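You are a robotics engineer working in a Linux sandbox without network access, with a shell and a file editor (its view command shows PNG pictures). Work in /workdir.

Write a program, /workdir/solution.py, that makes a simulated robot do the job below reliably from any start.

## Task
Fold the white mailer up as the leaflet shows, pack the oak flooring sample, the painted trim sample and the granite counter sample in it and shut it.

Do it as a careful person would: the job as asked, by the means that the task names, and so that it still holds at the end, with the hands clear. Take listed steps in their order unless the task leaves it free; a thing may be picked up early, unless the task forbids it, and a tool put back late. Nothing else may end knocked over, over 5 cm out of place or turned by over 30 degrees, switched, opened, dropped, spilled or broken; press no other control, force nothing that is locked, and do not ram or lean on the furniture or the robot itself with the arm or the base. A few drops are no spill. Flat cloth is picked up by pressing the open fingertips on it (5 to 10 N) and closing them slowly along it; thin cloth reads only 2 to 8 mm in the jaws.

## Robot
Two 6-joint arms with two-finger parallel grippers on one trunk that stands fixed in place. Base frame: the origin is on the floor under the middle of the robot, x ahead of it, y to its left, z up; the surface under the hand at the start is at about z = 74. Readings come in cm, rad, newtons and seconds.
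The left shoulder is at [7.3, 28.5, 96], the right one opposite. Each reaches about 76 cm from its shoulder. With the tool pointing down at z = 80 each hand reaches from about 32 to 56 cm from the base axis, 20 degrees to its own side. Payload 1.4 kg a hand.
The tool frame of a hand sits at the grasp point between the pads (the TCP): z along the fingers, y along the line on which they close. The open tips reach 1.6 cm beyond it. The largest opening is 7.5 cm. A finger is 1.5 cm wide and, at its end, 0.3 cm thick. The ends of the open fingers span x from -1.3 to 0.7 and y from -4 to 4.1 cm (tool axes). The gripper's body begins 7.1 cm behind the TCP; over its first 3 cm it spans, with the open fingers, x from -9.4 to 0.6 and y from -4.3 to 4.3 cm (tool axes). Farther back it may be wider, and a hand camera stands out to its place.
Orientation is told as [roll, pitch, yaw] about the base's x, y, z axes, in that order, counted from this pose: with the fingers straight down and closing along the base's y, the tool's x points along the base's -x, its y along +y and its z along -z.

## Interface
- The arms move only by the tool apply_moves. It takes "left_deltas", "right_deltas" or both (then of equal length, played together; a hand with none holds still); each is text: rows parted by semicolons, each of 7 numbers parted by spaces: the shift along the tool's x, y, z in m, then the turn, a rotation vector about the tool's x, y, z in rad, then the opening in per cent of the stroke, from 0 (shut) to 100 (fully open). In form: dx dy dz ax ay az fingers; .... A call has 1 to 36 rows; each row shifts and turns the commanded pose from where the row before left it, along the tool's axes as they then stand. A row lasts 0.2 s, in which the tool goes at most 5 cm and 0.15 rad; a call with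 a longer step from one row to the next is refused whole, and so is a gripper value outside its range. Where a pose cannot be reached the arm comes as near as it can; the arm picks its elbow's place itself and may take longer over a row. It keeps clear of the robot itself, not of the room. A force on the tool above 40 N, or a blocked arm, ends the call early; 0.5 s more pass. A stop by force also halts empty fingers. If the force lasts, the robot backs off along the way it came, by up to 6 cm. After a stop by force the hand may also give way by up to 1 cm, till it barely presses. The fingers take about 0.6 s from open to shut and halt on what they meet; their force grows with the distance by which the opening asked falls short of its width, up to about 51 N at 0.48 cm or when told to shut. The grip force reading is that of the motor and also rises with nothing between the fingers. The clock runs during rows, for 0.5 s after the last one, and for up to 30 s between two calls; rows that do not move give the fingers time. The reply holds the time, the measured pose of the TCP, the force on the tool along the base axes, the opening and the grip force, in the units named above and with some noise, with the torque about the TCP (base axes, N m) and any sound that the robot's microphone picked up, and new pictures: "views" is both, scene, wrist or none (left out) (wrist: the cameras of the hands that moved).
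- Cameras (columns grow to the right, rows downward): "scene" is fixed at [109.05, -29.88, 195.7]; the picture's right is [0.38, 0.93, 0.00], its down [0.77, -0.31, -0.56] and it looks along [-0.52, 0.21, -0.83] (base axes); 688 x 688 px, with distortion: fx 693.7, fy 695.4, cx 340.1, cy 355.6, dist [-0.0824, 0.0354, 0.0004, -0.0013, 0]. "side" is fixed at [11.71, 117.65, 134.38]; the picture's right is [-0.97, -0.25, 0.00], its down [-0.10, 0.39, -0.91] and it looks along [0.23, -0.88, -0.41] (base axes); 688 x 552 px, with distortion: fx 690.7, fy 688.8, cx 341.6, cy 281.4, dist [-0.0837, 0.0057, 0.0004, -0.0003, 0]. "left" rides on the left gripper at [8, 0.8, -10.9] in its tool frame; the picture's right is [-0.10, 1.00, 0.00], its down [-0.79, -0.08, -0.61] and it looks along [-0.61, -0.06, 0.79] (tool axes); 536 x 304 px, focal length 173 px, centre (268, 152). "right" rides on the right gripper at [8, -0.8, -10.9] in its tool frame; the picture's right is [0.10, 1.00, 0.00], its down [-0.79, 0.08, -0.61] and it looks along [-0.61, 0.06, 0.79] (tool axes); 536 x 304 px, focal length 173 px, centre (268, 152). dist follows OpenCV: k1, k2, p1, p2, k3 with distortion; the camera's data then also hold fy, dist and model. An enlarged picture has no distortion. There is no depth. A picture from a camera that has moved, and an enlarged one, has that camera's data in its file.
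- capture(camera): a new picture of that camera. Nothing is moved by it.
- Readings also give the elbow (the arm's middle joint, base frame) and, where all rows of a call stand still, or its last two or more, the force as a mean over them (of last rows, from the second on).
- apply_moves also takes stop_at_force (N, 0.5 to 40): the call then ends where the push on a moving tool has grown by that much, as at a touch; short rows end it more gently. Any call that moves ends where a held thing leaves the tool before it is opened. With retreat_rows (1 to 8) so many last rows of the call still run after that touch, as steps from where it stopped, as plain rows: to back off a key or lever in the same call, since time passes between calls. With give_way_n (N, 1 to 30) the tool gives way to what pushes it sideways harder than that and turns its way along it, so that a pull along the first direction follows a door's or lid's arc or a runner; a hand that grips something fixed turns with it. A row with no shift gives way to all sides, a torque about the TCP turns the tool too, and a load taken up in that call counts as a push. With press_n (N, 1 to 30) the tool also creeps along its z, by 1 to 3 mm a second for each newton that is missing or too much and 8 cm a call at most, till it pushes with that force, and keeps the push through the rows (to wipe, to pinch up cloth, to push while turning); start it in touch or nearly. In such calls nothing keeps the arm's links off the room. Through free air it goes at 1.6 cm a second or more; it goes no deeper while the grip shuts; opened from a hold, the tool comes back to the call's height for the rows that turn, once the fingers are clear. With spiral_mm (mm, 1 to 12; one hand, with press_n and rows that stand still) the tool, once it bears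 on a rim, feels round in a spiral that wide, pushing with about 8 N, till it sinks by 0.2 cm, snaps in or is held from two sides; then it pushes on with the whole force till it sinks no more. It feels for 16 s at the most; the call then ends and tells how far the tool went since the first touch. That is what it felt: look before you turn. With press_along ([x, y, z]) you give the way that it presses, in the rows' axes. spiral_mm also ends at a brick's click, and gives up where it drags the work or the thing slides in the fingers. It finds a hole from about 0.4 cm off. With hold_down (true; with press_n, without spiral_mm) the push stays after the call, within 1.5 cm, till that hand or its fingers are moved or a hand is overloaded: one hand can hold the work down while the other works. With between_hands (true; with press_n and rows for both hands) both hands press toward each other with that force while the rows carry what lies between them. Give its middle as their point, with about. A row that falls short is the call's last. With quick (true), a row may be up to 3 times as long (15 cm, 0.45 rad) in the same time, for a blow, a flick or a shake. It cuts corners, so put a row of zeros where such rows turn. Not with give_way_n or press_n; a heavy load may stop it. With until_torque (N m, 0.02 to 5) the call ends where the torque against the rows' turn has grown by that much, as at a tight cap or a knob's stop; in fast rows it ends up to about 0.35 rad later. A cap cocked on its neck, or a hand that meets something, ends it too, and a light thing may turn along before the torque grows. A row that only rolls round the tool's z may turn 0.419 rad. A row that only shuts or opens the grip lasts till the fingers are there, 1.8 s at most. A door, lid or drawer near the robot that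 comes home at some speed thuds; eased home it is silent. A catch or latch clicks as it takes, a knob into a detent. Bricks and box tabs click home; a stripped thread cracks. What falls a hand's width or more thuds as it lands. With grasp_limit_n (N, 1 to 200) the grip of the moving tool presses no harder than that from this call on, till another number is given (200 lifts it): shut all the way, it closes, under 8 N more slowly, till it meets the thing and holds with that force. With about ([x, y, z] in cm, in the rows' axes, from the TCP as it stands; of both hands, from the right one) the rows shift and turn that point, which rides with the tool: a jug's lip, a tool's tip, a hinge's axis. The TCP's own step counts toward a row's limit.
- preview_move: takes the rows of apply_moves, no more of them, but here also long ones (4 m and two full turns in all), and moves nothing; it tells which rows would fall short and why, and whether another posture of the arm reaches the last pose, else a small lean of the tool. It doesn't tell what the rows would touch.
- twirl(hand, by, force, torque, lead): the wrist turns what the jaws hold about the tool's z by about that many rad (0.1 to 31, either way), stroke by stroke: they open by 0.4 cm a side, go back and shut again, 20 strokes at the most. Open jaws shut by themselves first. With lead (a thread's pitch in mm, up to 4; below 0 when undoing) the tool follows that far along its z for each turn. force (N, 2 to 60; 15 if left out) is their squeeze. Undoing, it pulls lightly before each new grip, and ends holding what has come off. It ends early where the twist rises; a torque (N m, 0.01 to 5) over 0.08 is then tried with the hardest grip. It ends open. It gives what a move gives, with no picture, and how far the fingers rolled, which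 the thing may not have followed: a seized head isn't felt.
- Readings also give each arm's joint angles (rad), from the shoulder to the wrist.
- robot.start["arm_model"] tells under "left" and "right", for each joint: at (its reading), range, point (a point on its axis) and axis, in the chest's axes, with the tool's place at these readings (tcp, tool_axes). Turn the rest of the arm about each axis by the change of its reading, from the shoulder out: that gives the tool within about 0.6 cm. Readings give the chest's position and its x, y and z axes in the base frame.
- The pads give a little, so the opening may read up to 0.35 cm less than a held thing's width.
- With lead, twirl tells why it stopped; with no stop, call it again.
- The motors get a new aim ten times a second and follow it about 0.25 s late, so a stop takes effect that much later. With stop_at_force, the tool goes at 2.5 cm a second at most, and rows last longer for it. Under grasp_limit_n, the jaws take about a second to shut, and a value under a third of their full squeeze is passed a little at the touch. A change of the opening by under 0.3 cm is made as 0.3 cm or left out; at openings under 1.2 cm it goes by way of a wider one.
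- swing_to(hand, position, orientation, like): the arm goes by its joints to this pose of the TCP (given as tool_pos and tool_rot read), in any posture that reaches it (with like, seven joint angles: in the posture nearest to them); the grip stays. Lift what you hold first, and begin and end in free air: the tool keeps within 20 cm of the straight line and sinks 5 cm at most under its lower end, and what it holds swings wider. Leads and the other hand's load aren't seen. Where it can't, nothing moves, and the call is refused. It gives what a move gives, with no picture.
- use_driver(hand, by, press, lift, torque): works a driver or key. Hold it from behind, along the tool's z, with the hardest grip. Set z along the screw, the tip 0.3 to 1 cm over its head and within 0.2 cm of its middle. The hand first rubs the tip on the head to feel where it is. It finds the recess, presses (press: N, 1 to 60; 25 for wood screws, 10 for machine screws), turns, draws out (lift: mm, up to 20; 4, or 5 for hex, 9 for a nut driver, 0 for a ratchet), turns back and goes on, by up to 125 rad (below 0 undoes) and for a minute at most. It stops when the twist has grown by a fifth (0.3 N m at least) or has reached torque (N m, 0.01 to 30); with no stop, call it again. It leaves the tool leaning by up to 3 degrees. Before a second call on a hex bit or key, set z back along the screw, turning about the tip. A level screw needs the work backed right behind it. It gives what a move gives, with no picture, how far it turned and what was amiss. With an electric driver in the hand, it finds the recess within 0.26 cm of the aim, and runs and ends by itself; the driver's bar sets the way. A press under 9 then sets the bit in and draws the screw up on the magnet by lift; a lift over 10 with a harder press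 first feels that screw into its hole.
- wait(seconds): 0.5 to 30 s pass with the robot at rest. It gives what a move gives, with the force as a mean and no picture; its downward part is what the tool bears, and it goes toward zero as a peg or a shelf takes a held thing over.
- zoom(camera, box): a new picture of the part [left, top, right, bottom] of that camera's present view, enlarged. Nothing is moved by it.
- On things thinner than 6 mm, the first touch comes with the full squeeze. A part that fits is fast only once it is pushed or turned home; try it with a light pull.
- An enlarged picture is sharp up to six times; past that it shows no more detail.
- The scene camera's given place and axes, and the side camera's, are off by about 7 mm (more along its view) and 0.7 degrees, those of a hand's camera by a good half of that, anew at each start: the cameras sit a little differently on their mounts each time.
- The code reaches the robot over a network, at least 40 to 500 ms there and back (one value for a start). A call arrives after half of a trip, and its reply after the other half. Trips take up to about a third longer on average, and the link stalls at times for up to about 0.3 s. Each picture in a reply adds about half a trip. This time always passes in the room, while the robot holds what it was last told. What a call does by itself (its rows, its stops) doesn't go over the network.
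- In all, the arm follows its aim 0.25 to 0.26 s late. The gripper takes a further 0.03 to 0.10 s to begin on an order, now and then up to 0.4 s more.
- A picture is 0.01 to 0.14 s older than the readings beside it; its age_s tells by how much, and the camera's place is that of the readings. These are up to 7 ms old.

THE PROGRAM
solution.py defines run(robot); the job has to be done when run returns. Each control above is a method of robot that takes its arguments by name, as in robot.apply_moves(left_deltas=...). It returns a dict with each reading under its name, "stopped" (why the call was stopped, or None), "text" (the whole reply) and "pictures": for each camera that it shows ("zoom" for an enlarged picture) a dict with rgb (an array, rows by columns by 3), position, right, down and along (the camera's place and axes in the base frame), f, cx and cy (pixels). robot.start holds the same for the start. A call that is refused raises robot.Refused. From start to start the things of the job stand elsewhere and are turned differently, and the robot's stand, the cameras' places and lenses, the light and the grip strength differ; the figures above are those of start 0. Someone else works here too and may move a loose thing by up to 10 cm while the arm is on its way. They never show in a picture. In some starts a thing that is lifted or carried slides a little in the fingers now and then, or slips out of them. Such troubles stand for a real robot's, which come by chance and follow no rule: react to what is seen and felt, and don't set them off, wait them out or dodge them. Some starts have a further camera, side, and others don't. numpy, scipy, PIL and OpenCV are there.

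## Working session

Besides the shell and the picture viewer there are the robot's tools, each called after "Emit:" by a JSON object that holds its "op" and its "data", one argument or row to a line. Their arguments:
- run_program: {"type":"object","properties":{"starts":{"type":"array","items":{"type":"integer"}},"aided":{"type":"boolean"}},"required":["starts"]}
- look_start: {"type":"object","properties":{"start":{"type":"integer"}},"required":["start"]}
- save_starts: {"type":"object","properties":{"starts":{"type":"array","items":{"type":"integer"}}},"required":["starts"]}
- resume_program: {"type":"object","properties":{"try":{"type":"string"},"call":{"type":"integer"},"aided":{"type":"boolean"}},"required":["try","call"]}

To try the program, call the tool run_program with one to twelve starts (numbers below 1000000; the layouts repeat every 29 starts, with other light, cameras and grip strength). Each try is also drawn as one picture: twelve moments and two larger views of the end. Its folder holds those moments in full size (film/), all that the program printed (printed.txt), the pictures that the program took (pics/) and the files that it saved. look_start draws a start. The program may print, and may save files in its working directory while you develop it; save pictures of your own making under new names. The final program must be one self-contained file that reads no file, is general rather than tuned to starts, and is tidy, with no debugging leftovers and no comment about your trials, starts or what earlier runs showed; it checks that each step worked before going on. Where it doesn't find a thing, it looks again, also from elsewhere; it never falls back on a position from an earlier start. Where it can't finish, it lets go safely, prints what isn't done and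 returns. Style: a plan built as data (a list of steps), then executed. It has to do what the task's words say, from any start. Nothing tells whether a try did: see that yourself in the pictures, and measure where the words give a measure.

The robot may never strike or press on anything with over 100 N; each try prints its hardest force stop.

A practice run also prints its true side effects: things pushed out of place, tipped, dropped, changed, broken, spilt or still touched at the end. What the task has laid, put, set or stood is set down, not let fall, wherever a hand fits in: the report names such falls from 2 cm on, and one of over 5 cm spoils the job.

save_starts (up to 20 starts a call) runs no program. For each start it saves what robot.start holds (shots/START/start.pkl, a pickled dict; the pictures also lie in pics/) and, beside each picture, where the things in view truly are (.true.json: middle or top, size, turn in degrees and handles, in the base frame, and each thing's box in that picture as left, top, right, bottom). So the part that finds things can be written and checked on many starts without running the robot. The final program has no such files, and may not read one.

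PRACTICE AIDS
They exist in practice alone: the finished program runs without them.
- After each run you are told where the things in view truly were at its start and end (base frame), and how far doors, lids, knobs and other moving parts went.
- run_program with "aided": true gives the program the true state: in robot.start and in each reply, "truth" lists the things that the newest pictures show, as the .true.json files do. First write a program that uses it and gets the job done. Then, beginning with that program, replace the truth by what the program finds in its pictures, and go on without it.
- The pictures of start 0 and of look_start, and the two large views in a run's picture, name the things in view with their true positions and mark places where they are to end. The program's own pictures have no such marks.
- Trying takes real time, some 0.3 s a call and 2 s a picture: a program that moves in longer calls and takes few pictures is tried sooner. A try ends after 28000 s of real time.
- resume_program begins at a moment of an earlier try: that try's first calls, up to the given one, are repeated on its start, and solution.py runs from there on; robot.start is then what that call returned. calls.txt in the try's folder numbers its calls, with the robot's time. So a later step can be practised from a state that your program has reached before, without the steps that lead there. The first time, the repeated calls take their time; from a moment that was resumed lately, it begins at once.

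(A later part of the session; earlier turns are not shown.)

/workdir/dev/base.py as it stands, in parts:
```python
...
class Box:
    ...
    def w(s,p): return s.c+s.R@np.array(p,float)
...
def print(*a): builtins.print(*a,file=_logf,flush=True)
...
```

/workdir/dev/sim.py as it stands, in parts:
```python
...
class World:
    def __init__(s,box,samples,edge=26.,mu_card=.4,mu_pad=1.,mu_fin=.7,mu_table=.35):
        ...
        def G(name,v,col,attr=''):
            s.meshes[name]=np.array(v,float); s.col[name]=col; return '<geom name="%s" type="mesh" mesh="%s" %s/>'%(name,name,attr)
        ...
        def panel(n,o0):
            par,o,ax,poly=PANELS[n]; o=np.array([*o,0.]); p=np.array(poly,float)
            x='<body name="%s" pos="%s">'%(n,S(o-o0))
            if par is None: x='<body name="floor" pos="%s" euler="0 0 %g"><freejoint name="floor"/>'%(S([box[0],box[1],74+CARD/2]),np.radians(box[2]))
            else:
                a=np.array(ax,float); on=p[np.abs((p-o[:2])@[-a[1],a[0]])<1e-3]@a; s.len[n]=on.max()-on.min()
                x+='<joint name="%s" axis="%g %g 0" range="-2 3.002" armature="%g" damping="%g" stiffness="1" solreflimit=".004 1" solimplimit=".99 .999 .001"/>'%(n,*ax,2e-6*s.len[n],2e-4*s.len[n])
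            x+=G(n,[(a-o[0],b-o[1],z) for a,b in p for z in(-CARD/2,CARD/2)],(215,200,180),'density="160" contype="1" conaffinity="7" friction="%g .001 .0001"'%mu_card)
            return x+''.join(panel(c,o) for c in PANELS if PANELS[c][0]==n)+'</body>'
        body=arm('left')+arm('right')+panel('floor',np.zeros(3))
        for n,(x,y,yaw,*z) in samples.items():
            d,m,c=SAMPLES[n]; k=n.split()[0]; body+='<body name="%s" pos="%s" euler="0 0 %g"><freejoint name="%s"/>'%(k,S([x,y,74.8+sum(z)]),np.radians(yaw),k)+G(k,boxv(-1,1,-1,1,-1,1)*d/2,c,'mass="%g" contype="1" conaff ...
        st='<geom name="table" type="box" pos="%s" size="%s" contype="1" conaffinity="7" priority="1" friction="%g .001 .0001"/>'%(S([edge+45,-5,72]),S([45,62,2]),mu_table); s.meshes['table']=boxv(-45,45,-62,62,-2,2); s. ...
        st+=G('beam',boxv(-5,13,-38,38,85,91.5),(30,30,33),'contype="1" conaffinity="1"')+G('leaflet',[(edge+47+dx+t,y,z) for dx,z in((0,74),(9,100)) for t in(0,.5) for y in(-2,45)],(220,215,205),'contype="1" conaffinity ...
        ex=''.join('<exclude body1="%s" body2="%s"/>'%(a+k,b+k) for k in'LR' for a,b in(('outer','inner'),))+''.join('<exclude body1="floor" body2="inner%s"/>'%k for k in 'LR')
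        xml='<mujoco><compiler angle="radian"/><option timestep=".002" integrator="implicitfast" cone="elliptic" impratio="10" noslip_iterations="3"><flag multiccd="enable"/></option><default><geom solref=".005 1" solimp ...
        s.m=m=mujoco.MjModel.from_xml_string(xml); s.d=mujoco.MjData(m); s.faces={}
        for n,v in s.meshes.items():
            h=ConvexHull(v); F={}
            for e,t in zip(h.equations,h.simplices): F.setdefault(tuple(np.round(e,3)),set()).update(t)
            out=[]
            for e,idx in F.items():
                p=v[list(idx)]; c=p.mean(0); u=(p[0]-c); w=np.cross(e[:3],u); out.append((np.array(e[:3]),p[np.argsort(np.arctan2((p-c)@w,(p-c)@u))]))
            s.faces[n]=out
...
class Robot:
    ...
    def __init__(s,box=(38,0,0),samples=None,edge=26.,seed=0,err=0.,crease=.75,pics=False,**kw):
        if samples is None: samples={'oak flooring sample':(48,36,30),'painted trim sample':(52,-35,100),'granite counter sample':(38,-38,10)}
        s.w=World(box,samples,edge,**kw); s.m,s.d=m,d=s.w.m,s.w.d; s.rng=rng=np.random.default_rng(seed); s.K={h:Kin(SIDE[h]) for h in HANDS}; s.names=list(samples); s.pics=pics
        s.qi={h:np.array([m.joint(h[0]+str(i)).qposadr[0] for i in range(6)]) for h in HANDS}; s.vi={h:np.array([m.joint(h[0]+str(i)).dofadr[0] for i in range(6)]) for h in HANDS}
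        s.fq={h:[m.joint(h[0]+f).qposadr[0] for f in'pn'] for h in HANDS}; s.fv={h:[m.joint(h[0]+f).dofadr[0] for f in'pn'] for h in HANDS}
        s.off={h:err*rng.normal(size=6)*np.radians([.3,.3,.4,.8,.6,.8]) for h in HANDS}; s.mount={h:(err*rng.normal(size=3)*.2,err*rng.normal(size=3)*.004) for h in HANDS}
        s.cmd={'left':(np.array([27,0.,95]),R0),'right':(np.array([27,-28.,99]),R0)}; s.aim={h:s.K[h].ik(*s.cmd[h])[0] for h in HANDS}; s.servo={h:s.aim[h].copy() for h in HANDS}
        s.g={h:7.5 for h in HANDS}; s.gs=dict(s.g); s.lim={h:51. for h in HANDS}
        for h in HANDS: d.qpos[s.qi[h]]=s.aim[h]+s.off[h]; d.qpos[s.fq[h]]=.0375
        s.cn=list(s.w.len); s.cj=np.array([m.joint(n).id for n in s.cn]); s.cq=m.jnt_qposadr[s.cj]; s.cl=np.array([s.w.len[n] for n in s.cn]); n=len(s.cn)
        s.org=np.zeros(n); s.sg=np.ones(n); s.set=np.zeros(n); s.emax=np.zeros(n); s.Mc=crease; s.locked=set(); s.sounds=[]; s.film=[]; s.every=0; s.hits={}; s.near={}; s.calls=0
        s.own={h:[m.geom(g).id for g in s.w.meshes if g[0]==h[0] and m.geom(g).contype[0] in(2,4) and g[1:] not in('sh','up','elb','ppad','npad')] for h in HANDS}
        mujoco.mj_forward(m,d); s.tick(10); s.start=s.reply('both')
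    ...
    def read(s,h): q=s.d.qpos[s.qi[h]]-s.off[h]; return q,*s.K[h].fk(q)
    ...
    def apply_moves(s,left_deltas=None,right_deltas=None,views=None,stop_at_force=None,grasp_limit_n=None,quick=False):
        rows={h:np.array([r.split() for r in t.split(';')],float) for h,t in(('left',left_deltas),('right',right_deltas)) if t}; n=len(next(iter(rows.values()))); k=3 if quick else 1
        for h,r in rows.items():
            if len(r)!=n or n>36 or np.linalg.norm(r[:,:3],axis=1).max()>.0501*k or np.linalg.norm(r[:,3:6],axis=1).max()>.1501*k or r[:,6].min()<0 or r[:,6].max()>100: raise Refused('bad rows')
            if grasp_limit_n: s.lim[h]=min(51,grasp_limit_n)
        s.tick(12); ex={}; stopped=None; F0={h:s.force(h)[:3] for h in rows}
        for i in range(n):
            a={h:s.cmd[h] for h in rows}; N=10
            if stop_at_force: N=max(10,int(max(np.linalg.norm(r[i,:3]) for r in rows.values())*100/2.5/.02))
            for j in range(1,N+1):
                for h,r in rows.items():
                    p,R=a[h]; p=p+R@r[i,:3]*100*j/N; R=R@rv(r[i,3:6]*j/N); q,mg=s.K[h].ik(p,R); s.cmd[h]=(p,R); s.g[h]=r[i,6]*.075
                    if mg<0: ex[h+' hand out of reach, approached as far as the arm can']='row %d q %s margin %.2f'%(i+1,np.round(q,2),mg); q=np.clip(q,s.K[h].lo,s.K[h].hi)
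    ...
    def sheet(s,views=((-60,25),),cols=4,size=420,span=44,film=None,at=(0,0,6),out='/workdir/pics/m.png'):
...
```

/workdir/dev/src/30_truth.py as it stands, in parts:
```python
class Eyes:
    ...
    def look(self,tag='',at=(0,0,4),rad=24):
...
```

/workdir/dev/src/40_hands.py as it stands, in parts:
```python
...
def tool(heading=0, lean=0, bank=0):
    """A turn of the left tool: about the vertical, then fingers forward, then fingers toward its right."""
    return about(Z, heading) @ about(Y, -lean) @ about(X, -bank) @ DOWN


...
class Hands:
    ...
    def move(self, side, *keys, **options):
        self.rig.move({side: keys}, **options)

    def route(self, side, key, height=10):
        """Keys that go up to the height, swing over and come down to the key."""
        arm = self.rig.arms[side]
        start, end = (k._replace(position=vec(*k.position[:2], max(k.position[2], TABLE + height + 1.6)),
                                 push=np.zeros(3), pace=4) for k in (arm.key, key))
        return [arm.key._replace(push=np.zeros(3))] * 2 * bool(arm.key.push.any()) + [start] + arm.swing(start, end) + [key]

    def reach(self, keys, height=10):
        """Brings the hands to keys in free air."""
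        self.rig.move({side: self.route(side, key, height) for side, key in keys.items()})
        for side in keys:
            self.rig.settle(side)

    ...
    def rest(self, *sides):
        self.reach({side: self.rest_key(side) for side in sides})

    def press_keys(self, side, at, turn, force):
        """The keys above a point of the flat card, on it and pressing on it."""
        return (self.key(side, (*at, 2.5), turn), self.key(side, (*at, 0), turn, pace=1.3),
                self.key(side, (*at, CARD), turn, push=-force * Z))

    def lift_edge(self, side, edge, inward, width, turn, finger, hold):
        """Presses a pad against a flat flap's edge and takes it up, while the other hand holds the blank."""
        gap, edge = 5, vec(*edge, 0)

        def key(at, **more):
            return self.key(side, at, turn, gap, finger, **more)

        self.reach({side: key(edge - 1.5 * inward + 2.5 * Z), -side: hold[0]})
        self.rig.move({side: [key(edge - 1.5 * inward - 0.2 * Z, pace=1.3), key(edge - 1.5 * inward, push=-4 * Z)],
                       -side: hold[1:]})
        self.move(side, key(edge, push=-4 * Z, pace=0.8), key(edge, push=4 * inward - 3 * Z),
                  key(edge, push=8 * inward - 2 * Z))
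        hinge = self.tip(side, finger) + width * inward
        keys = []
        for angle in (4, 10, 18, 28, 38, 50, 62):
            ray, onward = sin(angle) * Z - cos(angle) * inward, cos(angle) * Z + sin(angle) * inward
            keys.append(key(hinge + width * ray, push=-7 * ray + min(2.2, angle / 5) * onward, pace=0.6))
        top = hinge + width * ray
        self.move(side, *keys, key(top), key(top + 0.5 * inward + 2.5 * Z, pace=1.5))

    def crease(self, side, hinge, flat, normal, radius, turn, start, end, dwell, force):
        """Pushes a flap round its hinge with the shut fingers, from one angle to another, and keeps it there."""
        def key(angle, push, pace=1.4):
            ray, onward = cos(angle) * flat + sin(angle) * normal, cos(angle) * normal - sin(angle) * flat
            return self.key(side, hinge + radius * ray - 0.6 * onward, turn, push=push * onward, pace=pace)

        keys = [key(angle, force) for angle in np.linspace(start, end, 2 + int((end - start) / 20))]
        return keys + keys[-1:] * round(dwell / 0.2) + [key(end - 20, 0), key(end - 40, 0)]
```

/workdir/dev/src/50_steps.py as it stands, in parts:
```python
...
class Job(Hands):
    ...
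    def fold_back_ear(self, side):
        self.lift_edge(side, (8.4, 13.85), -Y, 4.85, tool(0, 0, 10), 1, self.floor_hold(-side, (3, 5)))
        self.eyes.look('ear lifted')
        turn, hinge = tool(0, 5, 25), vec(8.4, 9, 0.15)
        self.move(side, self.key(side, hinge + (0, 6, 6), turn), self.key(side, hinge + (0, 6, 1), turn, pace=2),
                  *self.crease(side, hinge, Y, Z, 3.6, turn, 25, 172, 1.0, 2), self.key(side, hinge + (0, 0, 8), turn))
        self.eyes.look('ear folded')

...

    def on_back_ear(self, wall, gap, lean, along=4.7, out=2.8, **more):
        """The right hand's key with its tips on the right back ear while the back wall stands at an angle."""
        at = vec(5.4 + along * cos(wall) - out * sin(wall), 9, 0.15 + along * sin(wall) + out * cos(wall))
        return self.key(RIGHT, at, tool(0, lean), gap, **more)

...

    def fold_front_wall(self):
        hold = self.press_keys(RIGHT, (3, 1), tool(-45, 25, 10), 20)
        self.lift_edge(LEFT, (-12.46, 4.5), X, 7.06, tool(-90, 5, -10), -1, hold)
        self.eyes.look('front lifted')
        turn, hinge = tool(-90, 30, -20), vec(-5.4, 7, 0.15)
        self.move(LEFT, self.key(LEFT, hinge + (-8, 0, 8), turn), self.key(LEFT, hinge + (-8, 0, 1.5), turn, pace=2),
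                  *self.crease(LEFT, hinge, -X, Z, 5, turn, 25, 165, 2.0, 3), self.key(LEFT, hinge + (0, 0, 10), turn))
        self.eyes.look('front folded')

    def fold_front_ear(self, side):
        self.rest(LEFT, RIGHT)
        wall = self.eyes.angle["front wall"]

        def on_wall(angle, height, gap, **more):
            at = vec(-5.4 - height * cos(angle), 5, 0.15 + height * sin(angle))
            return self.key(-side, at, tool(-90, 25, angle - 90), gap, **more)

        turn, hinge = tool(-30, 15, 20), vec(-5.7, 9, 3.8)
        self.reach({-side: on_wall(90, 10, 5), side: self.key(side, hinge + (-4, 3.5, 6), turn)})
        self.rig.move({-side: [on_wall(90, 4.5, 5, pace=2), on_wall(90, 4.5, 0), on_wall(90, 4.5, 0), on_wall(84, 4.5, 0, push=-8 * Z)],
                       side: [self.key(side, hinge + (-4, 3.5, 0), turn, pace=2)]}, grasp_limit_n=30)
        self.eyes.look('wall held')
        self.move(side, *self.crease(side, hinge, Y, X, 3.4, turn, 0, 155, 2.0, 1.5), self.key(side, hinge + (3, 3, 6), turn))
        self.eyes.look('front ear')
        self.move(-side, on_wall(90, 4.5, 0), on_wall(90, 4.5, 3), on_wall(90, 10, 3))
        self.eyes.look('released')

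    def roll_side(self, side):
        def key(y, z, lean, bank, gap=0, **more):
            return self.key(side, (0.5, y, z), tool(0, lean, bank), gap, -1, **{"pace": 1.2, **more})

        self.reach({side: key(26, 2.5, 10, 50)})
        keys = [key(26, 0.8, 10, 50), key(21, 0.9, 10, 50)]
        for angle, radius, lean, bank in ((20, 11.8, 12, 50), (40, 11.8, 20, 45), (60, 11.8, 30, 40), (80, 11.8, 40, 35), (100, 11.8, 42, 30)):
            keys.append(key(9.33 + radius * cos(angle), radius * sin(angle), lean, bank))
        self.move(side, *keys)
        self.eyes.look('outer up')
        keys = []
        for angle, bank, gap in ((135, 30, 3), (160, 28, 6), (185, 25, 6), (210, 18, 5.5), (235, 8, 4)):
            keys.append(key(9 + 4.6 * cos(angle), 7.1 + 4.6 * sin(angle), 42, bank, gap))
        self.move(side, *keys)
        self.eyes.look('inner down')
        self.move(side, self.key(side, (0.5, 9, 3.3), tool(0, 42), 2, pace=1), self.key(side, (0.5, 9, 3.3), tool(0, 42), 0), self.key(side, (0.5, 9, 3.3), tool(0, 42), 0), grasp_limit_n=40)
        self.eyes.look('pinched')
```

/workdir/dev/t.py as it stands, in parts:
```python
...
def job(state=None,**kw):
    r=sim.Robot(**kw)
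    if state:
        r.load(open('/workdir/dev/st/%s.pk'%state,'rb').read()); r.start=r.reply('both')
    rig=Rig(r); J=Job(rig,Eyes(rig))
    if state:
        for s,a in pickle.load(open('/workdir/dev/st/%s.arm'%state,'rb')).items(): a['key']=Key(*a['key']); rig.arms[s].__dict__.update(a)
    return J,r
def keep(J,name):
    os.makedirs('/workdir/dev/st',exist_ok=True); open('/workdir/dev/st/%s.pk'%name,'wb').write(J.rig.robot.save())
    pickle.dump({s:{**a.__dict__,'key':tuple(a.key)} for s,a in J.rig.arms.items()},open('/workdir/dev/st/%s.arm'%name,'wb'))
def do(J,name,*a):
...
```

View /workdir/pics/m.png

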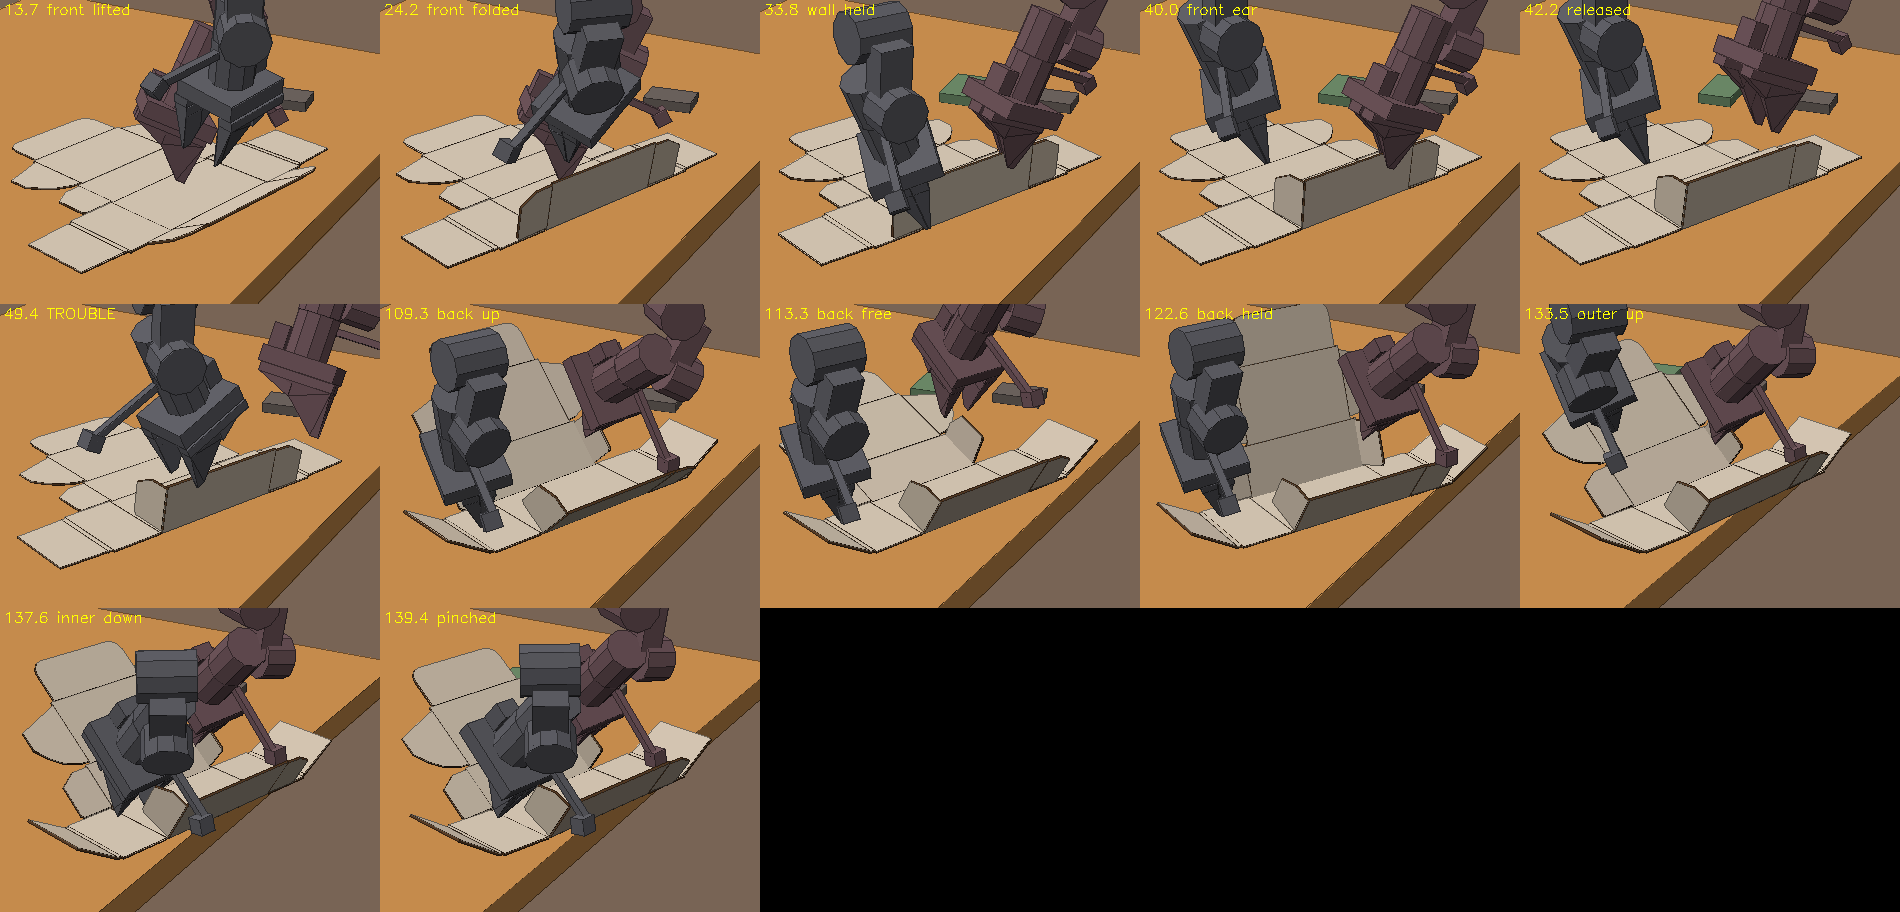

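```bash
cd /workdir && python - <<'E'
s=open('dev/sim.py').read()
s=s.replace('impratio="10" noslip_iterations="3">','impratio="20">')
s=s.replace("%(n,*ax,2e-6*s.len[n],2e-4*s.len[n])","%(n,*ax,2e-5*s.len[n],6e-4*s.len[n])")
s=s.replace('<freejoint name="floor"/>','<joint type="free" name="floor" armature=".002"/>')
s=s.replace('solimp=".97 .995 .0005"','solimp=".99 .999 .0003"')
s=s.replace("s.lim[h]=min(51,grasp_limit_n)","s.lim[h]=min(35,grasp_limit_n)").replace("s.lim={h:51.","s.lim={h:35.")
s=s.replace("s.w=World(box,samples,edge,**kw); s.m,s.d=m,d=s.w.m,s.w.d;","s.w=World(box,samples,edge,**kw); s.m,s.d=m,d=s.w.m,s.w.d; i=m.joint('floor').dofadr[0]; m.dof_armature[i:i+3]=.15; m.dof_armature[i+3:i+6]=.001; mujoco.mj_setConst(m,d);")
open('dev/sim.py','w').write(s)
s=open('dev/src/40_hands.py').read()
a=s.index("    def crease")
s=s[:a]+'''    def crease(self, side, hinge, flat, normal, radius, turn, start, end, dwell, force, overlap=0):
        """Keys that push a flap round its hinge with the shut fingers, keep it there and let it come back.

        While the flap is too low for the tips to get under it, its edge lies `overlap` up the fingers.
        """
        def key(angle, push, pace=1.4):
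            ray, onward = cos(angle) * flat + sin(angle) * normal, cos(angle) * normal - sin(angle) * flat
            at = hinge + radius * ray - 0.6 * onward
            if overlap and turn[:, 2] @ onward < 0:
                at = at + overlap * (ray + turn[:, 2])
            return self.key(side, at, turn, push=push * onward, pace=pace)

        keys = [key(angle, force) for angle in np.linspace(start, end, 2 + int((end - start) / 20))]
        return keys + keys[-1:] * round(dwell / 0.2) + [key(end - 20, 0), key(end - 40, 0)]


'''
s=s.replace("key, height=10)","key, height=9)").replace("keys, height=10)","keys, height=9)")
open('dev/src/40_hands.py','w').write(s)
s=open('dev/src/50_steps.py').read()
a=s.index("    def fold_front_wall"); b=s.index("    def fold_front_ear")
s=s[:a]+'''    def fold_front_wall(self):
        hold = self.press_keys(RIGHT, (3, 1), tool(-45, 25, 10), 20)
        self.lift_edge(LEFT, (-12.46, 4.5), X, 7.06, tool(-90, 5, -10), -1, hold)
        self.eyes.look('front lifted')
        turn, hinge = tool(-90, 25, -5), vec(-5.4, 6, 0.15)
        self.move(LEFT, self.key(LEFT, hinge + (-8, 0, 8), turn), self.key(LEFT, hinge + (-8, 0, 1.5), turn, pace=2),
                  *self.crease(LEFT, hinge, -X, Z, 5, turn, 35, 168, 4.0, 3, 2), self.key(LEFT, hinge + (0, 0, 10), turn))
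        self.eyes.look('front folded')

'''+s[b:]
s=s.replace("turn, hinge = tool(-30, 15, 20), vec(-5.7, 9, 3.8)","turn, hinge = tool(-90, 35, 0), vec(-5.7, 9, 3.8)").replace("hinge + (-4, 3.5,","hinge + (-2.5, 3.4,")
s=s.replace("""    def fold_front_ear(self, side):
        self.rest(LEFT, RIGHT)
""","""    def fold_front_ear(self, side):
""")
s=s.replace("turn, 25, 172, 1.0, 2), self","turn, 30, 172, 1.6, 2, 1.2), self").replace("turn, hinge = tool(0, 5, 25)","turn, hinge = tool(0, 12, 25)").replace("-Y, 4.85, tool(0, 0, 10)","-Y, 4.85, tool(0, 8, 10)")
open('dev/src/50_steps.py','w').write(s)
E
cd dev && cat > a.py <<'E'
from t import *
P={'A':((33,-4,-15),16),'B':((37,0,0),22),'C':((41,0,0),33)}[sys.argv[1]]
J,r=job(box=P[0],edge=P[1]); k=sys.argv[1]
do(J,'fold_front_wall'); keep(J,k+'front')
for s in SIDES: do(J,'fold_front_ear',s)
keep(J,k+'fears'); F=r.film; r.film=[]
for s in SIDES: do(J,'fold_back_ear',s); do(J,'lift_inner_wall',s)
keep(J,k+'ears'); r.film=F[:0];  do(J,'raise_back_wall'); keep(J,k+'held'); do(J,'roll_side',1)
r.sheet(cols=3,size=500,span=50,out='/workdir/pics/m%s.png'%k)
E
python a.py A > A.txt & python a.py C > C.txt; wait; cat A.txt; echo; cat C.txt
```

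```text
-1 front lifted t14 [ 33.3  -4.  -16.3] tilt 0 fw=27
-1 front folded t25 [ 33.4  -4.  -16.6] tilt 0 fw=78
== fold_front_wall () 25s {'d': -0.1, 'a': 'lw2', 'b': 'beam', 't': 7.1} rblade>floor 25 lblade>table 8 lpad>front 7 lblade>front 22
-1 wall held    t32 [ 33.7  -4.2 -18.7] tilt 0 fw=84
-1 front ear    t38 [ 33.8  -4.5 -19.6] tilt 0 fw=84 lfe=87
-1 released     t40 [ 33.8  -4.5 -19.4] tilt 0 fw=78 lfe=87
== fold_front_ear (1,) 15s {'d': 1.3, 'a': 'lnbase', 'b': 'rnbase', 't': 36.1} rblade>floor 22 rpad>front 32 lblade>fearL 6
-1 wall held    t44 [ 34.1  -4.5 -17.4] tilt 0 fw=84 lfe=87
-1 front ear    t50 [ 34.4  -4.3 -16.4] tilt 0 fw=84 lfe=87 rfe=87
-1 released     t53 [ 34.4  -4.3 -16.5] tilt 0 fw=79 lfe=87 rfe=87
== fold_front_ear (-1,) 13s {'d': -0.7, 'a': 'rw2', 'b': 'beam', 't': 43.3} lpad>front 32 rblade>fearR 7
-1 ear lifted   t65 [ 34.4  -4.3 -16.6] tilt 0 fw=79 lfe=87 lbe=33 rfe=87
-1 ear folded   t72 [ 34.4  -4.3 -16.6] tilt 0 fw=79 lfe=87 lbe=89 rfe=87
== fold_back_ear (1,) 19s {'d': 4.8, 'a': 'lrail', 'b': 'rrail', 't': 54.4} rblade>floor 25 lblade>table 8 lpad>bearL 7 lblade>bearL 2
-1 inner lifted t84 [ 34.4  -4.4 -16.6] tilt 0 fw=79 lfe=87 lbe=89 lwt=9 liw=23 rfe=87
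== lift_inner_wall (1,) 12s {'d': 8.1, 'a': 'rcam', 'b': 'beam', 't': 82.7} rblade>floor 25 lblade>table 7 lpad>innerL 8
-1 ear lifted   t95 [ 34.5  -4.3 -16.3] tilt 0 fw=79 lfe=87 lbe=89 lwt=9 liw=23 rfe=87 rbe=30
-1 ear folded   t102 [ 34.5  -4.3 -16.3] tilt 0 fw=79 lfe=87 lbe=89 lwt=9 liw=23 rfe=87 rbe=89
== fold_back_ear (-1,) 18s {'d': 1.4, 'a': 'lrail', 'b': 'rrail', 't': 85.4} rblade>floor 19 lblade>floor 23 rblade>table 7 rpad>bearR 8 rblade>bearR 3
-1 inner lifted t114 [ 34.5  -4.3 -16.3] tilt 0 fw=79 lfe=87 lbe=89 lwt=9 liw=23 rfe=87 rbe=89 rwt=9 riw=22
== lift_inner_wall (-1,) 12s {'d': 3.4, 'a': 'rcam', 'b': 'beam', 't': 107.5} lblade>floor 23 rblade>table 11 rpad>innerR 8
-1 back up      t129 [ 34.5  -4.2 -16.4] tilt 0 fw=79 bw=57 lfe=87 lbe=89 lwt=9 liw=23 rfe=87 rbe=90 rwt=9 riw=22
-1 back free    t133 [ 34.4  -4.3 -16.7] tilt 0 fw=79 bw=24 lfe=87 lbe=89 lwt=9 liw=23 rfe=87 rbe=89 rwt=9 riw=22
-1 back held    t142 [ 34.4  -4.2 -16.8] tilt 0 fw=79 bw=86 lfe=87 lbe=89 lwt=9 liw=23 rfe=87 rbe=90 rwt=9 riw=22
== raise_back_wall () 28s {'d': 3.9, 'a': 'rcam', 'b': 'beam', 't': 118.7} lblade>floor 23 lblade>outerL 20 rpad>bearR 36
-1 outer up     t152 [ 34.4  -4.2 -17. ] tilt 0 fw=78 bw=87 lfe=88 lbe=89 low=83 lwt=14 liw=34 rfe=87 rbe=90 rwt=9 riw=22
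-1 inner down   t156 [ 34.7  -4.3 -18.8] tilt 0 fw=79 bw=87 lfe=89 lbe=89 low=88 lwt=68 liw=71 rfe=87 rbe=88 rwt=9 riw=22
-1 pinched      t157 [ 34.7  -4.3 -18.4] tilt 0 fw=80 bw=87 lfe=89 lbe=89 low=89 lwt=73 liw=101 rfe=87 rbe=89 rwt=9 riw=22
== roll_side (1,) 15s {'d': 4.0, 'a': 'rw2', 'b': 'beam', 't': 156.4} lblade>outerL 14 rpad>bearR 38 lblade>innerL 1 lpad>innerL 33 lpad>topL 1 lpad>outerL 35

-1 front lifted t13 [41.4  0.1 -1.8] tilt 0 fw=27
-1 front folded t25 [41.4  0.1 -2.1] tilt 0 fw=78
== fold_front_wall () 25s {'d': 1.0, 'a': 'lrail', 'b': 'rrail', 't': 22.8} rblade>floor 38 lpad>front 9 lblade>front 20
-1 wall held    t31 [41.7  0.  -4.1] tilt 0 fw=84
-1 front ear    t37 [41.9 -0.3 -5.2] tilt 0 fw=84 lfe=87
-1 released     t40 [42.  -0.3 -5. ] tilt 0 fw=78 lfe=87
== fold_front_ear (1,) 15s {'d': 1.2, 'a': 'lnbase', 'b': 'rnweb', 't': 34.7} rblade>floor 21 rpad>front 33 lblade>fearL 4
-1 wall held    t44 [42.3 -0.2 -3.1] tilt 0 fw=84 lfe=87
-1 front ear    t50 [42.5  0.  -2. ] tilt 0 fw=84 lfe=87 rfe=87
-1 released     t52 [42.6  0.  -2.1] tilt 0 fw=78 lfe=87 rfe=87
== fold_front_ear (-1,) 13s {'d': 1.1, 'a': 'lpbase', 'b': 'rpbase', 't': 48.1} lpad>front 33 rblade>fearR 4
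-1 ear lifted   t64 [42.6 -0.  -2.3] tilt 0 fw=78 lfe=87 lbe=38 rfe=87
-1 ear folded   t71 [42.6 -0.  -2.3] tilt 0 fw=78 lfe=87 lbe=88 rfe=87
== fold_back_ear (1,) 19s {'d': 4.6, 'a': 'lrail', 'b': 'rrail', 't': 53.8} rblade>floor 23 lblade>table 6 lpad>bearL 7 lblade>bearL 2
-1 inner lifted t83 [42.6 -0.1 -2.3] tilt 0 fw=78 lfe=87 lbe=88 lwt=9 liw=23 rfe=87
== lift_inner_wall (1,) 12s {'d': 10.3, 'a': 'lnblade', 'b': 'rrail', 't': 71.5} rblade>floor 23 lblade>table 8 lpad>innerL 8
-1 ear lifted   t94 [42.6  0.  -2.1] tilt 0 fw=78 lfe=87 lbe=88 lwt=9 liw=23 rfe=87 rbe=37
-1 ear folded   t101 [42.6  0.  -2.1] tilt 0 fw=78 lfe=87 lbe=88 lwt=9 liw=23 rfe=87 rbe=89
== fold_back_ear (-1,) 18s {'d': 1.4, 'a': 'lrail', 'b': 'rrail', 't': 84.8} rblade>floor 20 lblade>floor 23 rblade>table 13 rpad>bearR 7 rblade>bearR 2
-1 inner lifted t113 [42.6  0.1 -2.1] tilt 0 fw=78 lfe=87 lbe=88 lwt=9 liw=23 rfe=87 rbe=89 rwt=9 riw=23
== lift_inner_wall (-1,) 12s {'d': 10.3, 'a': 'lrail', 'b': 'rpblade', 't': 101.9} lblade>floor 23 rblade>table 8 rpad>innerR 8
TROUBLE the right hand fell short ['row 8 q [ 0.38  1.3   0.24  1.52 -0.    0.42] margin -0.00']
== raise_back_wall () 10s {'d': 13.5, 'a': 'rcam', 'b': 'beam', 't': 121.1} lblade>floor 23 lblade>outerL 18
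-1 outer up     t134 [ 42.6 -10.1   4.8] tilt 0 fw=78 lfe=87 lbe=88 lwt=9 liw=23 rfe=87 rbe=89 rwt=9 riw=23
-1 inner down   t139 [ 42.6 -10.1   4.8] tilt 0 fw=78 lfe=87 lbe=88 lwt=9 liw=23 rfe=87 rbe=89 rwt=9 riw=23
-1 pinched      t140 [ 42.4 -10.2   4.3] tilt 0 fw=78 lfe=89 lbe=88 lwt=9 liw=23 rfe=87 rbe=89 rwt=9 riw=23
== roll_side (1,) 17s {'d': 4.8, 'a': 'lnbase', 'b': 'rrail', 't': 137.5} lblade>outerL 15 lblade>innerL 0 lpad>fearL 35
```

```bash
cd /workdir/dev && cat > b.py <<'E'
from t import *
J,r=job(box=(37,0,0),edge=22); r.every=1.0
do(J,'fold_front_wall')
r.film=[f for f in r.film if f[0]>9][:15]
for t,tag,q in r.film: print(round(t),np.degrees(q[r.cq[r.cn.index('front')]]).round(),end='; ')
r.sheet(views=((-90,8),),cols=5,size=380,span=34)
E
python b.py
```

```text
-1 front lifted t13 [37.3  0.1 -1.7] tilt 0 fw=26
-1 front folded t25 [37.4  0.1 -1.8] tilt 0 fw=78
== fold_front_wall () 25s {'d': 1.0, 'a': 'lrail', 'b': 'rrail', 't': 23.0} rblade>floor 25 lblade>table 12 lpad>front 7 lblade>front 23
9 9.0; 10 25.0; 11 40.0; 12 42.0; 13 26.0; 13 26.0; 14 26.0; 15 26.0; 16 43.0; 17 110.0; 18 137.0; 19 137.0; 20 137.0; 21 137.0; 22 137.0; 
```

View /workdir/pics/m.png

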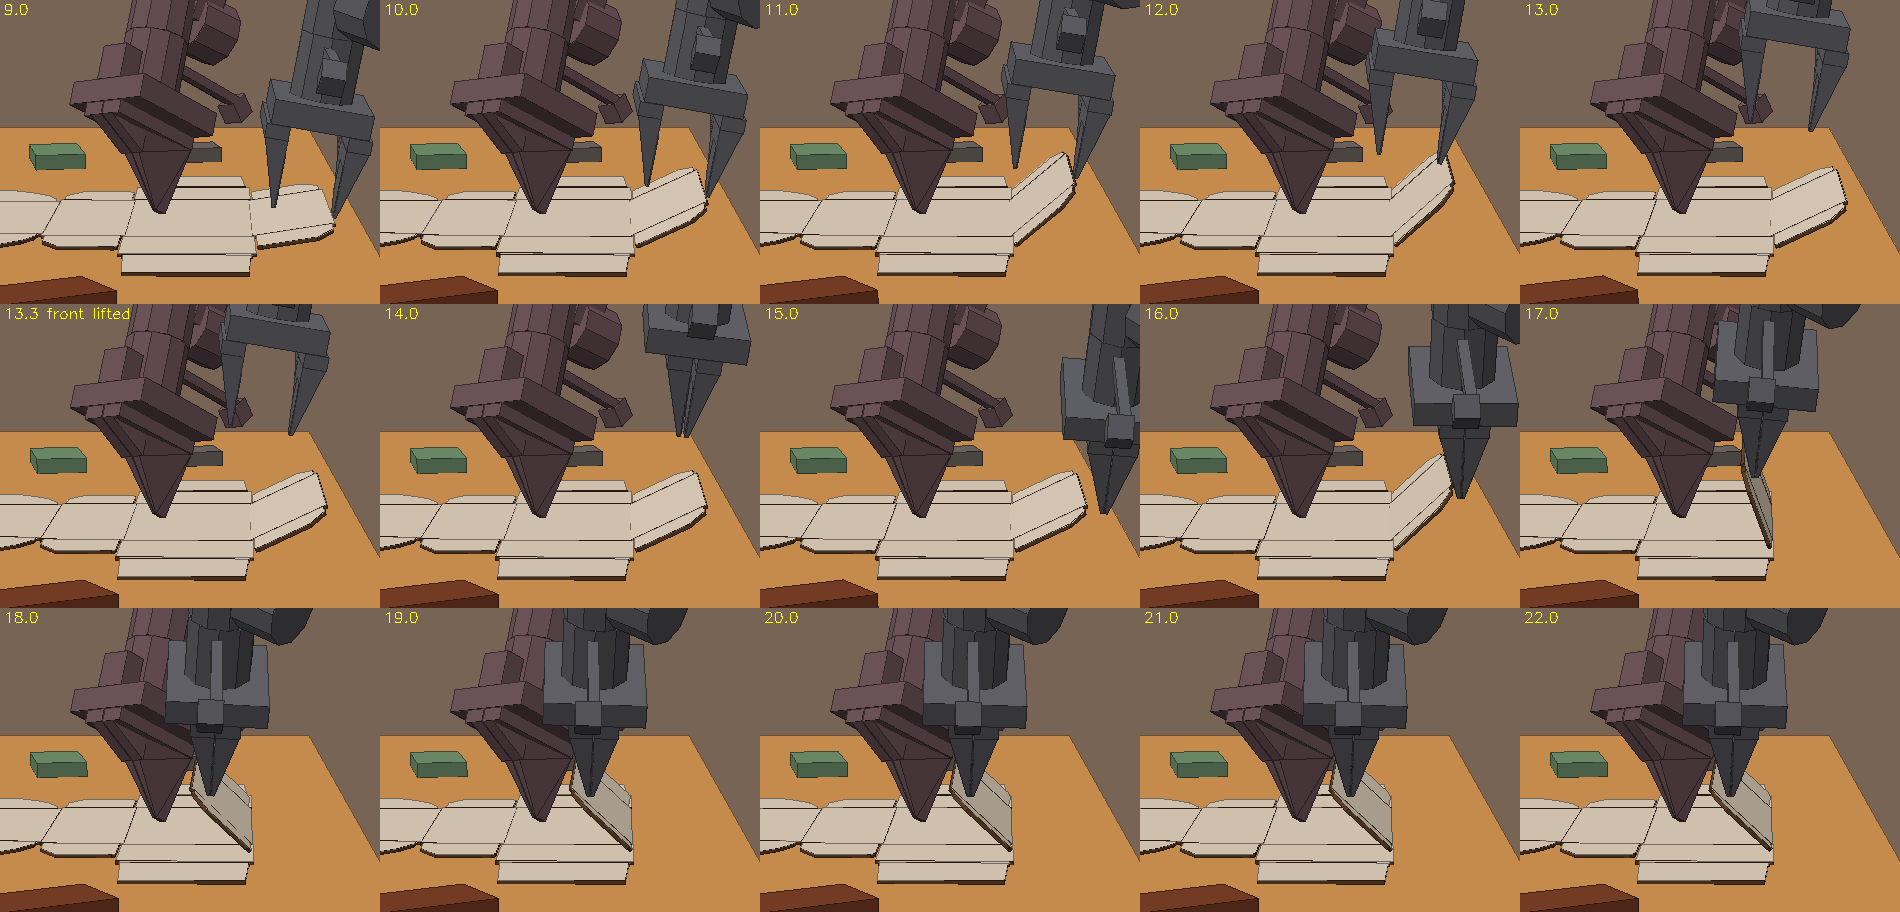

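```bash
cd /workdir && python - <<'E'
s=open('dev/src/40_hands.py').read()
s=s.replace('''        self.rig.move({side: self.route(side, key, height) for side, key in keys.items()})
''','''        paths = {side: self.route(side, key, height) for side, key in keys.items()}
        if len(paths) == 2:
            shifts = [key.position[1] - self.rig.arms[side].key.position[1] for side, key in keys.items()]
            behind = RIGHT if sum(shifts) > 0 else LEFT
            paths[behind] = [self.rig.arms[behind].key] * int(min(6, abs(sum(shifts)) / 4)) + paths[behind]
        self.rig.move(paths)
''')
s=s.replace("def lift_edge(self, side, edge, inward, width, turn, finger, hold):","def lift_edge(self, side, edge, inward, width, turn, finger, hold, gap=5):").replace("gap, edge = 5, vec(*edge, 0)","edge = vec(*edge, 0)")
open('dev/src/40_hands.py','w').write(s)
s=open('dev/src/50_steps.py').read()
a=s.index("    def on_back_ear"); b=s.index("    def fold_front_wall")
s=s[:a]+'''    def take_back_ear(self, side, wall, lean, goal):
        """Grips a back ear and gives the keys that hold the back wall at any angle by it."""
        def key(angle, gap, back=0, **more):
            turn = tool(0, lean + angle - wall)
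            at = vec(5.4 + 4.5 * cos(angle) - 2.6 * sin(angle), 9, 0.15 + 4.5 * sin(angle) + 2.6 * cos(angle))
            return self.key(side, at - back * turn[:, 2], turn, gap, **more)

        self.reach({side: key(wall, 5, 4)})
        self.move(side, key(wall, 5, pace=1.5), key(wall, 0), key(wall, 0), grasp_limit_n=50)
        return key, [key(angle, 0, push=-3 * Z, pace=1) for angle in np.linspace(wall, goal, 2 + int((goal - wall) / 7))]

    def raise_back_wall(self):
        hold = self.press_keys(RIGHT, (-1.5, 13.5), tool(-15, 15, 10), 12)
        self.reach({RIGHT: hold[0]})
        self.move(RIGHT, *hold[1:])
        left, stroke = self.take_back_ear(LEFT, 0, 12, 46)
        self.move(LEFT, *stroke)
        self.eyes.look('back half')
        right, stroke = self.take_back_ear(RIGHT, self.eyes.angle["back wall"], 8, 86)
        self.move(LEFT, left(46, 0), left(46, 4), left(46, 4, 6))
        self.rest(LEFT)
        self.move(RIGHT, *stroke, right(86, 0, push=-6 * Z))
        self.eyes.look('back held')

'''+s[b:]
s=s.replace("hold = self.press_keys(RIGHT, (3, 1), tool(-45, 25, 10), 20)","hold = self.press_keys(RIGHT, (3.7, 2.5), tool(-45, 25, 18), 20)").replace("(-12.46, 4.5), X, 7.06, tool(-90, 5, -10), -1, hold)","(-12.46, 5), X, 7.06, tool(-90, 8, -6), -1, hold, FULL_GAP)")
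s=s.replace("turn, hinge = tool(-90, 25, -5), vec(-5.4, 6, 0.15)","turn, hinge = tool(-90, 30, 0), vec(-5.4, 6.5, 0.15)").replace("hinge + (-8, 0, 8)","hinge + (-7.7, 0, 8)").replace("hinge + (-8, 0, 1.5)","hinge + (-7.7, 0, 1.5)")
s=s.replace("height * cos(angle), 5, 0.15","height * cos(angle), 5.5, 0.15").replace("tool(-90, 25, angle - 90)","tool(-90, 35, angle - 90)").replace(", 4.5, ",", 4.8, ").replace("turn, hinge = tool(-90, 35, 0), vec(-5.7, 9, 3.8)","turn, hinge = tool(-90, 38, 10), vec(-5.7, 9, 3.8)")
s=s.replace("""        self.eyes.look('pinched')
""","""        self.eyes.look('pinched')

    def release_back_ear(self):
        key = self.rig.arms[RIGHT].key._replace(push=np.zeros(3))
        self.move(RIGHT, key, key._replace(gap=2), key._replace(gap=2, position=key.position - 5 * key.turn[:, 2]))
        self.eyes.look('ear let go')
""")
s=s.replace("self.reach({side: key(26, 2.5, 10, 50)})","self.reach({side: key(26, 2.5, 10, 50)}, 10)")
open('dev/src/50_steps.py','w').write(s)
s=open('dev/sim.py').read()
s=s.replace("""''.join('<exclude body1="floor" body2="inner%s"/>'%k for k in 'LR')""","""''.join('<exclude body1="floor" body2="inner%s"/>'%k for k in 'LR')""")
s=s.replace("            x+=G(n,[(a-o[0],b-o[1],z) for a,b in p","            if 'ear' in n: p[:,0]=np.sign(p[:,0])*np.maximum(np.abs(p[:,0]),np.where(np.abs(p[:,1])>9.1,5.75,5.75)+.25)\n            x+=G(n,[(a-o[0],b-o[1],z) for a,b in p")
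open('dev/sim.py','w').write(s)
E
cd dev && sed -i "s/do(J,'roll_side',1)/do(J,'roll_side',1); do(J,'release_back_ear'); do(J,'roll_side',-1); keep(J,k+'box')/; s/cols=3,size=500/cols=5,size=380/" a.py && sed -i 's/        log(.%d %-12s/        if tag not in os.environ.get("QUIET","").split(","): log('"'"'%d %-12s/' src/30_truth.py && export QUIET="ear lifted,inner lifted,wall held,front ear,ear folded"; sed -i '1i import os' src/30_truth.py; python a.py A > A.txt & python a.py C > C.txt; wait; cat A.txt; echo; cat C.txt
```

```text
-1 front lifted t14 [ 33.4  -3.9 -17.3] tilt 0 fw=25
-1 front folded t26 [ 33.5  -3.9 -17.5] tilt 0 fw=87
== fold_front_wall () 25s {'d': 1.8, 'a': 'lrail', 'b': 'rrail', 't': 20.7} rblade>floor 25 lblade>table 7 lpad>front 6 lblade>front 12
-1 released     t41 [ 34.   -4.6 -21.4] tilt 0 fw=88 lfe=84
== fold_front_ear (1,) 15s {'d': 2.5, 'a': 'rw2', 'b': 'beam', 't': 37.7} rblade>floor 23 rpad>front 36 lblade>fearL 4
-1 released     t54 [ 34.8  -4.4 -17.5] tilt 0 fw=88 lfe=84 rfe=84
== fold_front_ear (-1,) 13s {'d': 1.2, 'a': 'rw2', 'b': 'beam', 't': 43.9} lpad>front 34 rblade>fearR 4
== fold_back_ear (1,) 19s {'d': 6.2, 'a': 'lrail', 'b': 'rrail', 't': 71.5} rblade>floor 25 lblade>table 7 lpad>bearL 7 lblade>bearL 4
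== lift_inner_wall (1,) 13s {'d': 8.3, 'a': 'rcam', 'b': 'beam', 't': 77.6} rblade>floor 25 lblade>table 7 lpad>innerL 8
== fold_back_ear (-1,) 18s {'d': 6.1, 'a': 'lrail', 'b': 'rrail', 't': 102.4} rblade>floor 18 lblade>floor 23 rblade>table 7 rpad>bearR 8 rblade>bearR 3
== lift_inner_wall (-1,) 12s {'d': 3.4, 'a': 'rcam', 'b': 'beam', 't': 109.9} lblade>floor 23 rblade>table 12 rpad>innerR 8
-1 back half    t128 [ 33.4  -3.5 -18. ] tilt 0 fw=88 bw=47 lfe=84 lbe=91 lwt=9 liw=23 rfe=84 rbe=89 rwt=9 riw=22
-1 back held    t140 [ 30.9  -2.3 -17.8] tilt 0 fw=88 bw=80 lfe=84 lbe=89 lwt=9 liw=23 rfe=84 rbe=89 rwt=9 riw=22
== raise_back_wall () 24s {'d': 2.0, 'a': 'rcam', 'b': 'beam', 't': 128.9} lblade>floor 23 rblade>outerR 46 lpad>bearL 54 lmast>front 1 lblade>back 5 rpad>bearR 53 rpad>back 29 rblade>back 15
-1 outer up     t150 [ 31.4  -2.2 -20.6] tilt 0 fw=87 bw=77 lfe=88 lbe=89 low=81 lwt=16 liw=38 rfe=84 rbe=87 rwt=9 riw=22
-1 inner down   t154 [ 32.1  -2.1 -24. ] tilt 0 fw=88 bw=76 lfe=89 lbe=89 low=88 lwt=60 liw=77 rfe=84 rbe=85 rwt=9 riw=22
-1 pinched      t155 [ 32.1  -2.1 -24.1] tilt 0 fw=88 bw=76 lfe=90 lbe=89 low=89 lwt=51 liw=110 rfe=84 rbe=85 rwt=9 riw=22
== roll_side (1,) 15s {'d': 3.5, 'a': 'rw2', 'b': 'beam', 't': 140.7} rpad>back 84 rpad>bearR 109 lblade>innerL 2 rblade>back 10 lpad>innerL 34 lpad>outerL 36 lpad>topL 7
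-1 ear let go   t157 [ 32.2  -2.2 -24.2] tilt 0 fw=88 bw=76 lfe=90 lbe=89 low=89 lwt=49 liw=113 rfe=84 rbe=89 rwt=9 riw=22
== release_back_ear () 2s {'d': 1.4, 'a': 'rcam', 'b': 'beam', 't': 156.4} lpad>outerL 35 lpad>innerL 36 rpad>back 3 rpad>bearR 36
TROUBLE force right 52 []
== roll_side (-1,) 5s {'d': -0.8, 'a': 'rcam', 'b': 'beam', 't': 160.4} lpad>outerL 37 lpad>innerL 36 rcam>beam 44

-1 front lifted t14 [41.6  0.2 -3.2] tilt 0 fw=25
-1 front folded t25 [41.6  0.2 -3.4] tilt 0 fw=87
== fold_front_wall () 25s {'d': 1.7, 'a': 'lrail', 'b': 'rrail', 't': 20.1} rblade>floor 23 lpad>front 8 lblade>front 11
-1 released     t40 [42.2 -0.4 -7.5] tilt 0 fw=88 lfe=86
== fold_front_ear (1,) 15s {'d': 4.3, 'a': 'lnbase', 'b': 'rnbase', 't': 35.9} rblade>floor 20 rpad>front 34 lblade>fearL 3
-1 released     t54 [42.9  0.1 -3.5] tilt 0 fw=88 lfe=86 rfe=85
== fold_front_ear (-1,) 13s {'d': 4.3, 'a': 'lpbase', 'b': 'rpbase', 't': 48.9} lpad>front 33 rblade>fearR 4
== fold_back_ear (1,) 19s {'d': 6.1, 'a': 'lrail', 'b': 'rrail', 't': 71.5} rblade>floor 23 lblade>table 12 lpad>bearL 7 lblade>bearL 2
== lift_inner_wall (1,) 13s {'d': 10.3, 'a': 'lnblade', 'b': 'rrail', 't': 73.3} rblade>floor 23 lblade>table 8 lpad>innerL 10
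== fold_back_ear (-1,) 18s {'d': 6.0, 'a': 'lrail', 'b': 'rrail', 't': 102.4} rblade>floor 20 lblade>floor 23 rblade>table 6 rpad>bearR 7 rblade>bearR 2
== lift_inner_wall (-1,) 12s {'d': 10.3, 'a': 'lrail', 'b': 'rpblade', 't': 104.5} lblade>floor 23 rblade>table 8 rpad>innerR 7
-1 back half    t128 [41.   1.  -4.3] tilt 0 fw=88 bw=48 lfe=86 lbe=92 lwt=9 liw=23 rfe=85 rbe=88 rwt=9 riw=23
-1 back held    t140 [38.4  1.3 -4.1] tilt 0 fw=88 bw=84 lid=-4 lfe=86 lbe=88 lwt=9 liw=23 rfe=85 rbe=90 rwt=9 riw=23
== raise_back_wall () 24s {'d': 8.4, 'a': 'lrail', 'b': 'rpbase', 't': 131.5} lblade>floor 23 rblade>outerR 34 lpad>bearL 61 lmast>front 3 lblade>back 6 rpad>bearR 60 rbase>lid 1 rpad>back 21 rblade>back 15 rweb>wingR 1 rbase>wingR 1 rweb>lid 0
-1 outer up     t150 [38.4  1.3 -4.4] tilt 0 fw=88 bw=83 lid=-3 lfe=88 lbe=88 low=81 lwt=15 liw=36 rfe=85 rbe=90 rwt=9 riw=23
-1 inner down   t154 [39.   1.2 -7.1] tilt 0 fw=88 bw=83 lid=-3 lfe=89 lbe=89 low=87 lwt=69 liw=69 rfe=85 rbe=88 rwt=9 riw=23
-1 pinched      t155 [39.   1.1 -6.5] tilt 1 fw=88 bw=83 lid=-2 lfe=90 lbe=90 low=90 lwt=85 liw=95 rfe=85 rbe=89 rwt=9 riw=23
== roll_side (1,) 15s {'d': 8.7, 'a': 'lnblade', 'b': 'rrail', 't': 151.7} rpad>back 18 rblade>back 9 rbase>lid 1 rweb>wingR 0 rbase>wingR 0 rpad>bearR 46 lblade>innerL 1 lpad>innerL 54 lpad>outerL 54 lpad>topL 13
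-1 ear let go   t157 [39.1  0.9 -6.6] tilt 0 fw=88 bw=84 lfe=90 lbe=90 low=90 lwt=88 liw=93 rfe=85 rbe=88 rwt=9 riw=23
== release_back_ear () 2s {'d': 9.2, 'a': 'lrail', 'b': 'rrail', 't': 156.2} lpad>outerL 52 lpad>innerL 52 rpad>back 4 rpad>bearR 38 rbase>wingR 0
-1 outer up     t168 [39.1  1.3 -6. ] tilt 0 fw=88 bw=85 lfe=90 lbe=90 low=90 lwt=90 liw=90 rfe=87 rbe=88 row=74 rwt=18 riw=43
-1 inner down   t171 [38.9  1.1 -6.7] tilt 0 fw=88 bw=85 lfe=90 lbe=90 low=90 lwt=90 liw=90 rfe=89 rbe=89 row=87 rwt=51 riw=93
-1 pinched      t173 [38.6  0.9 -7.6] tilt 1 fw=88 bw=85 lfe=90 lbe=90 low=90 lwt=90 liw=90 rfe=90 rbe=90 row=90 rwt=90 riw=90
== roll_side (-1,) 16s {'d': 8.8, 'a': 'lrail', 'b': 'rpblade', 't': 169.2} lpad>outerL 41 lpad>innerL 42 rweb>wingR 1 rblade>innerR 2 rpad>innerR 35 rpad>topR 14 rpad>outerR 36
```

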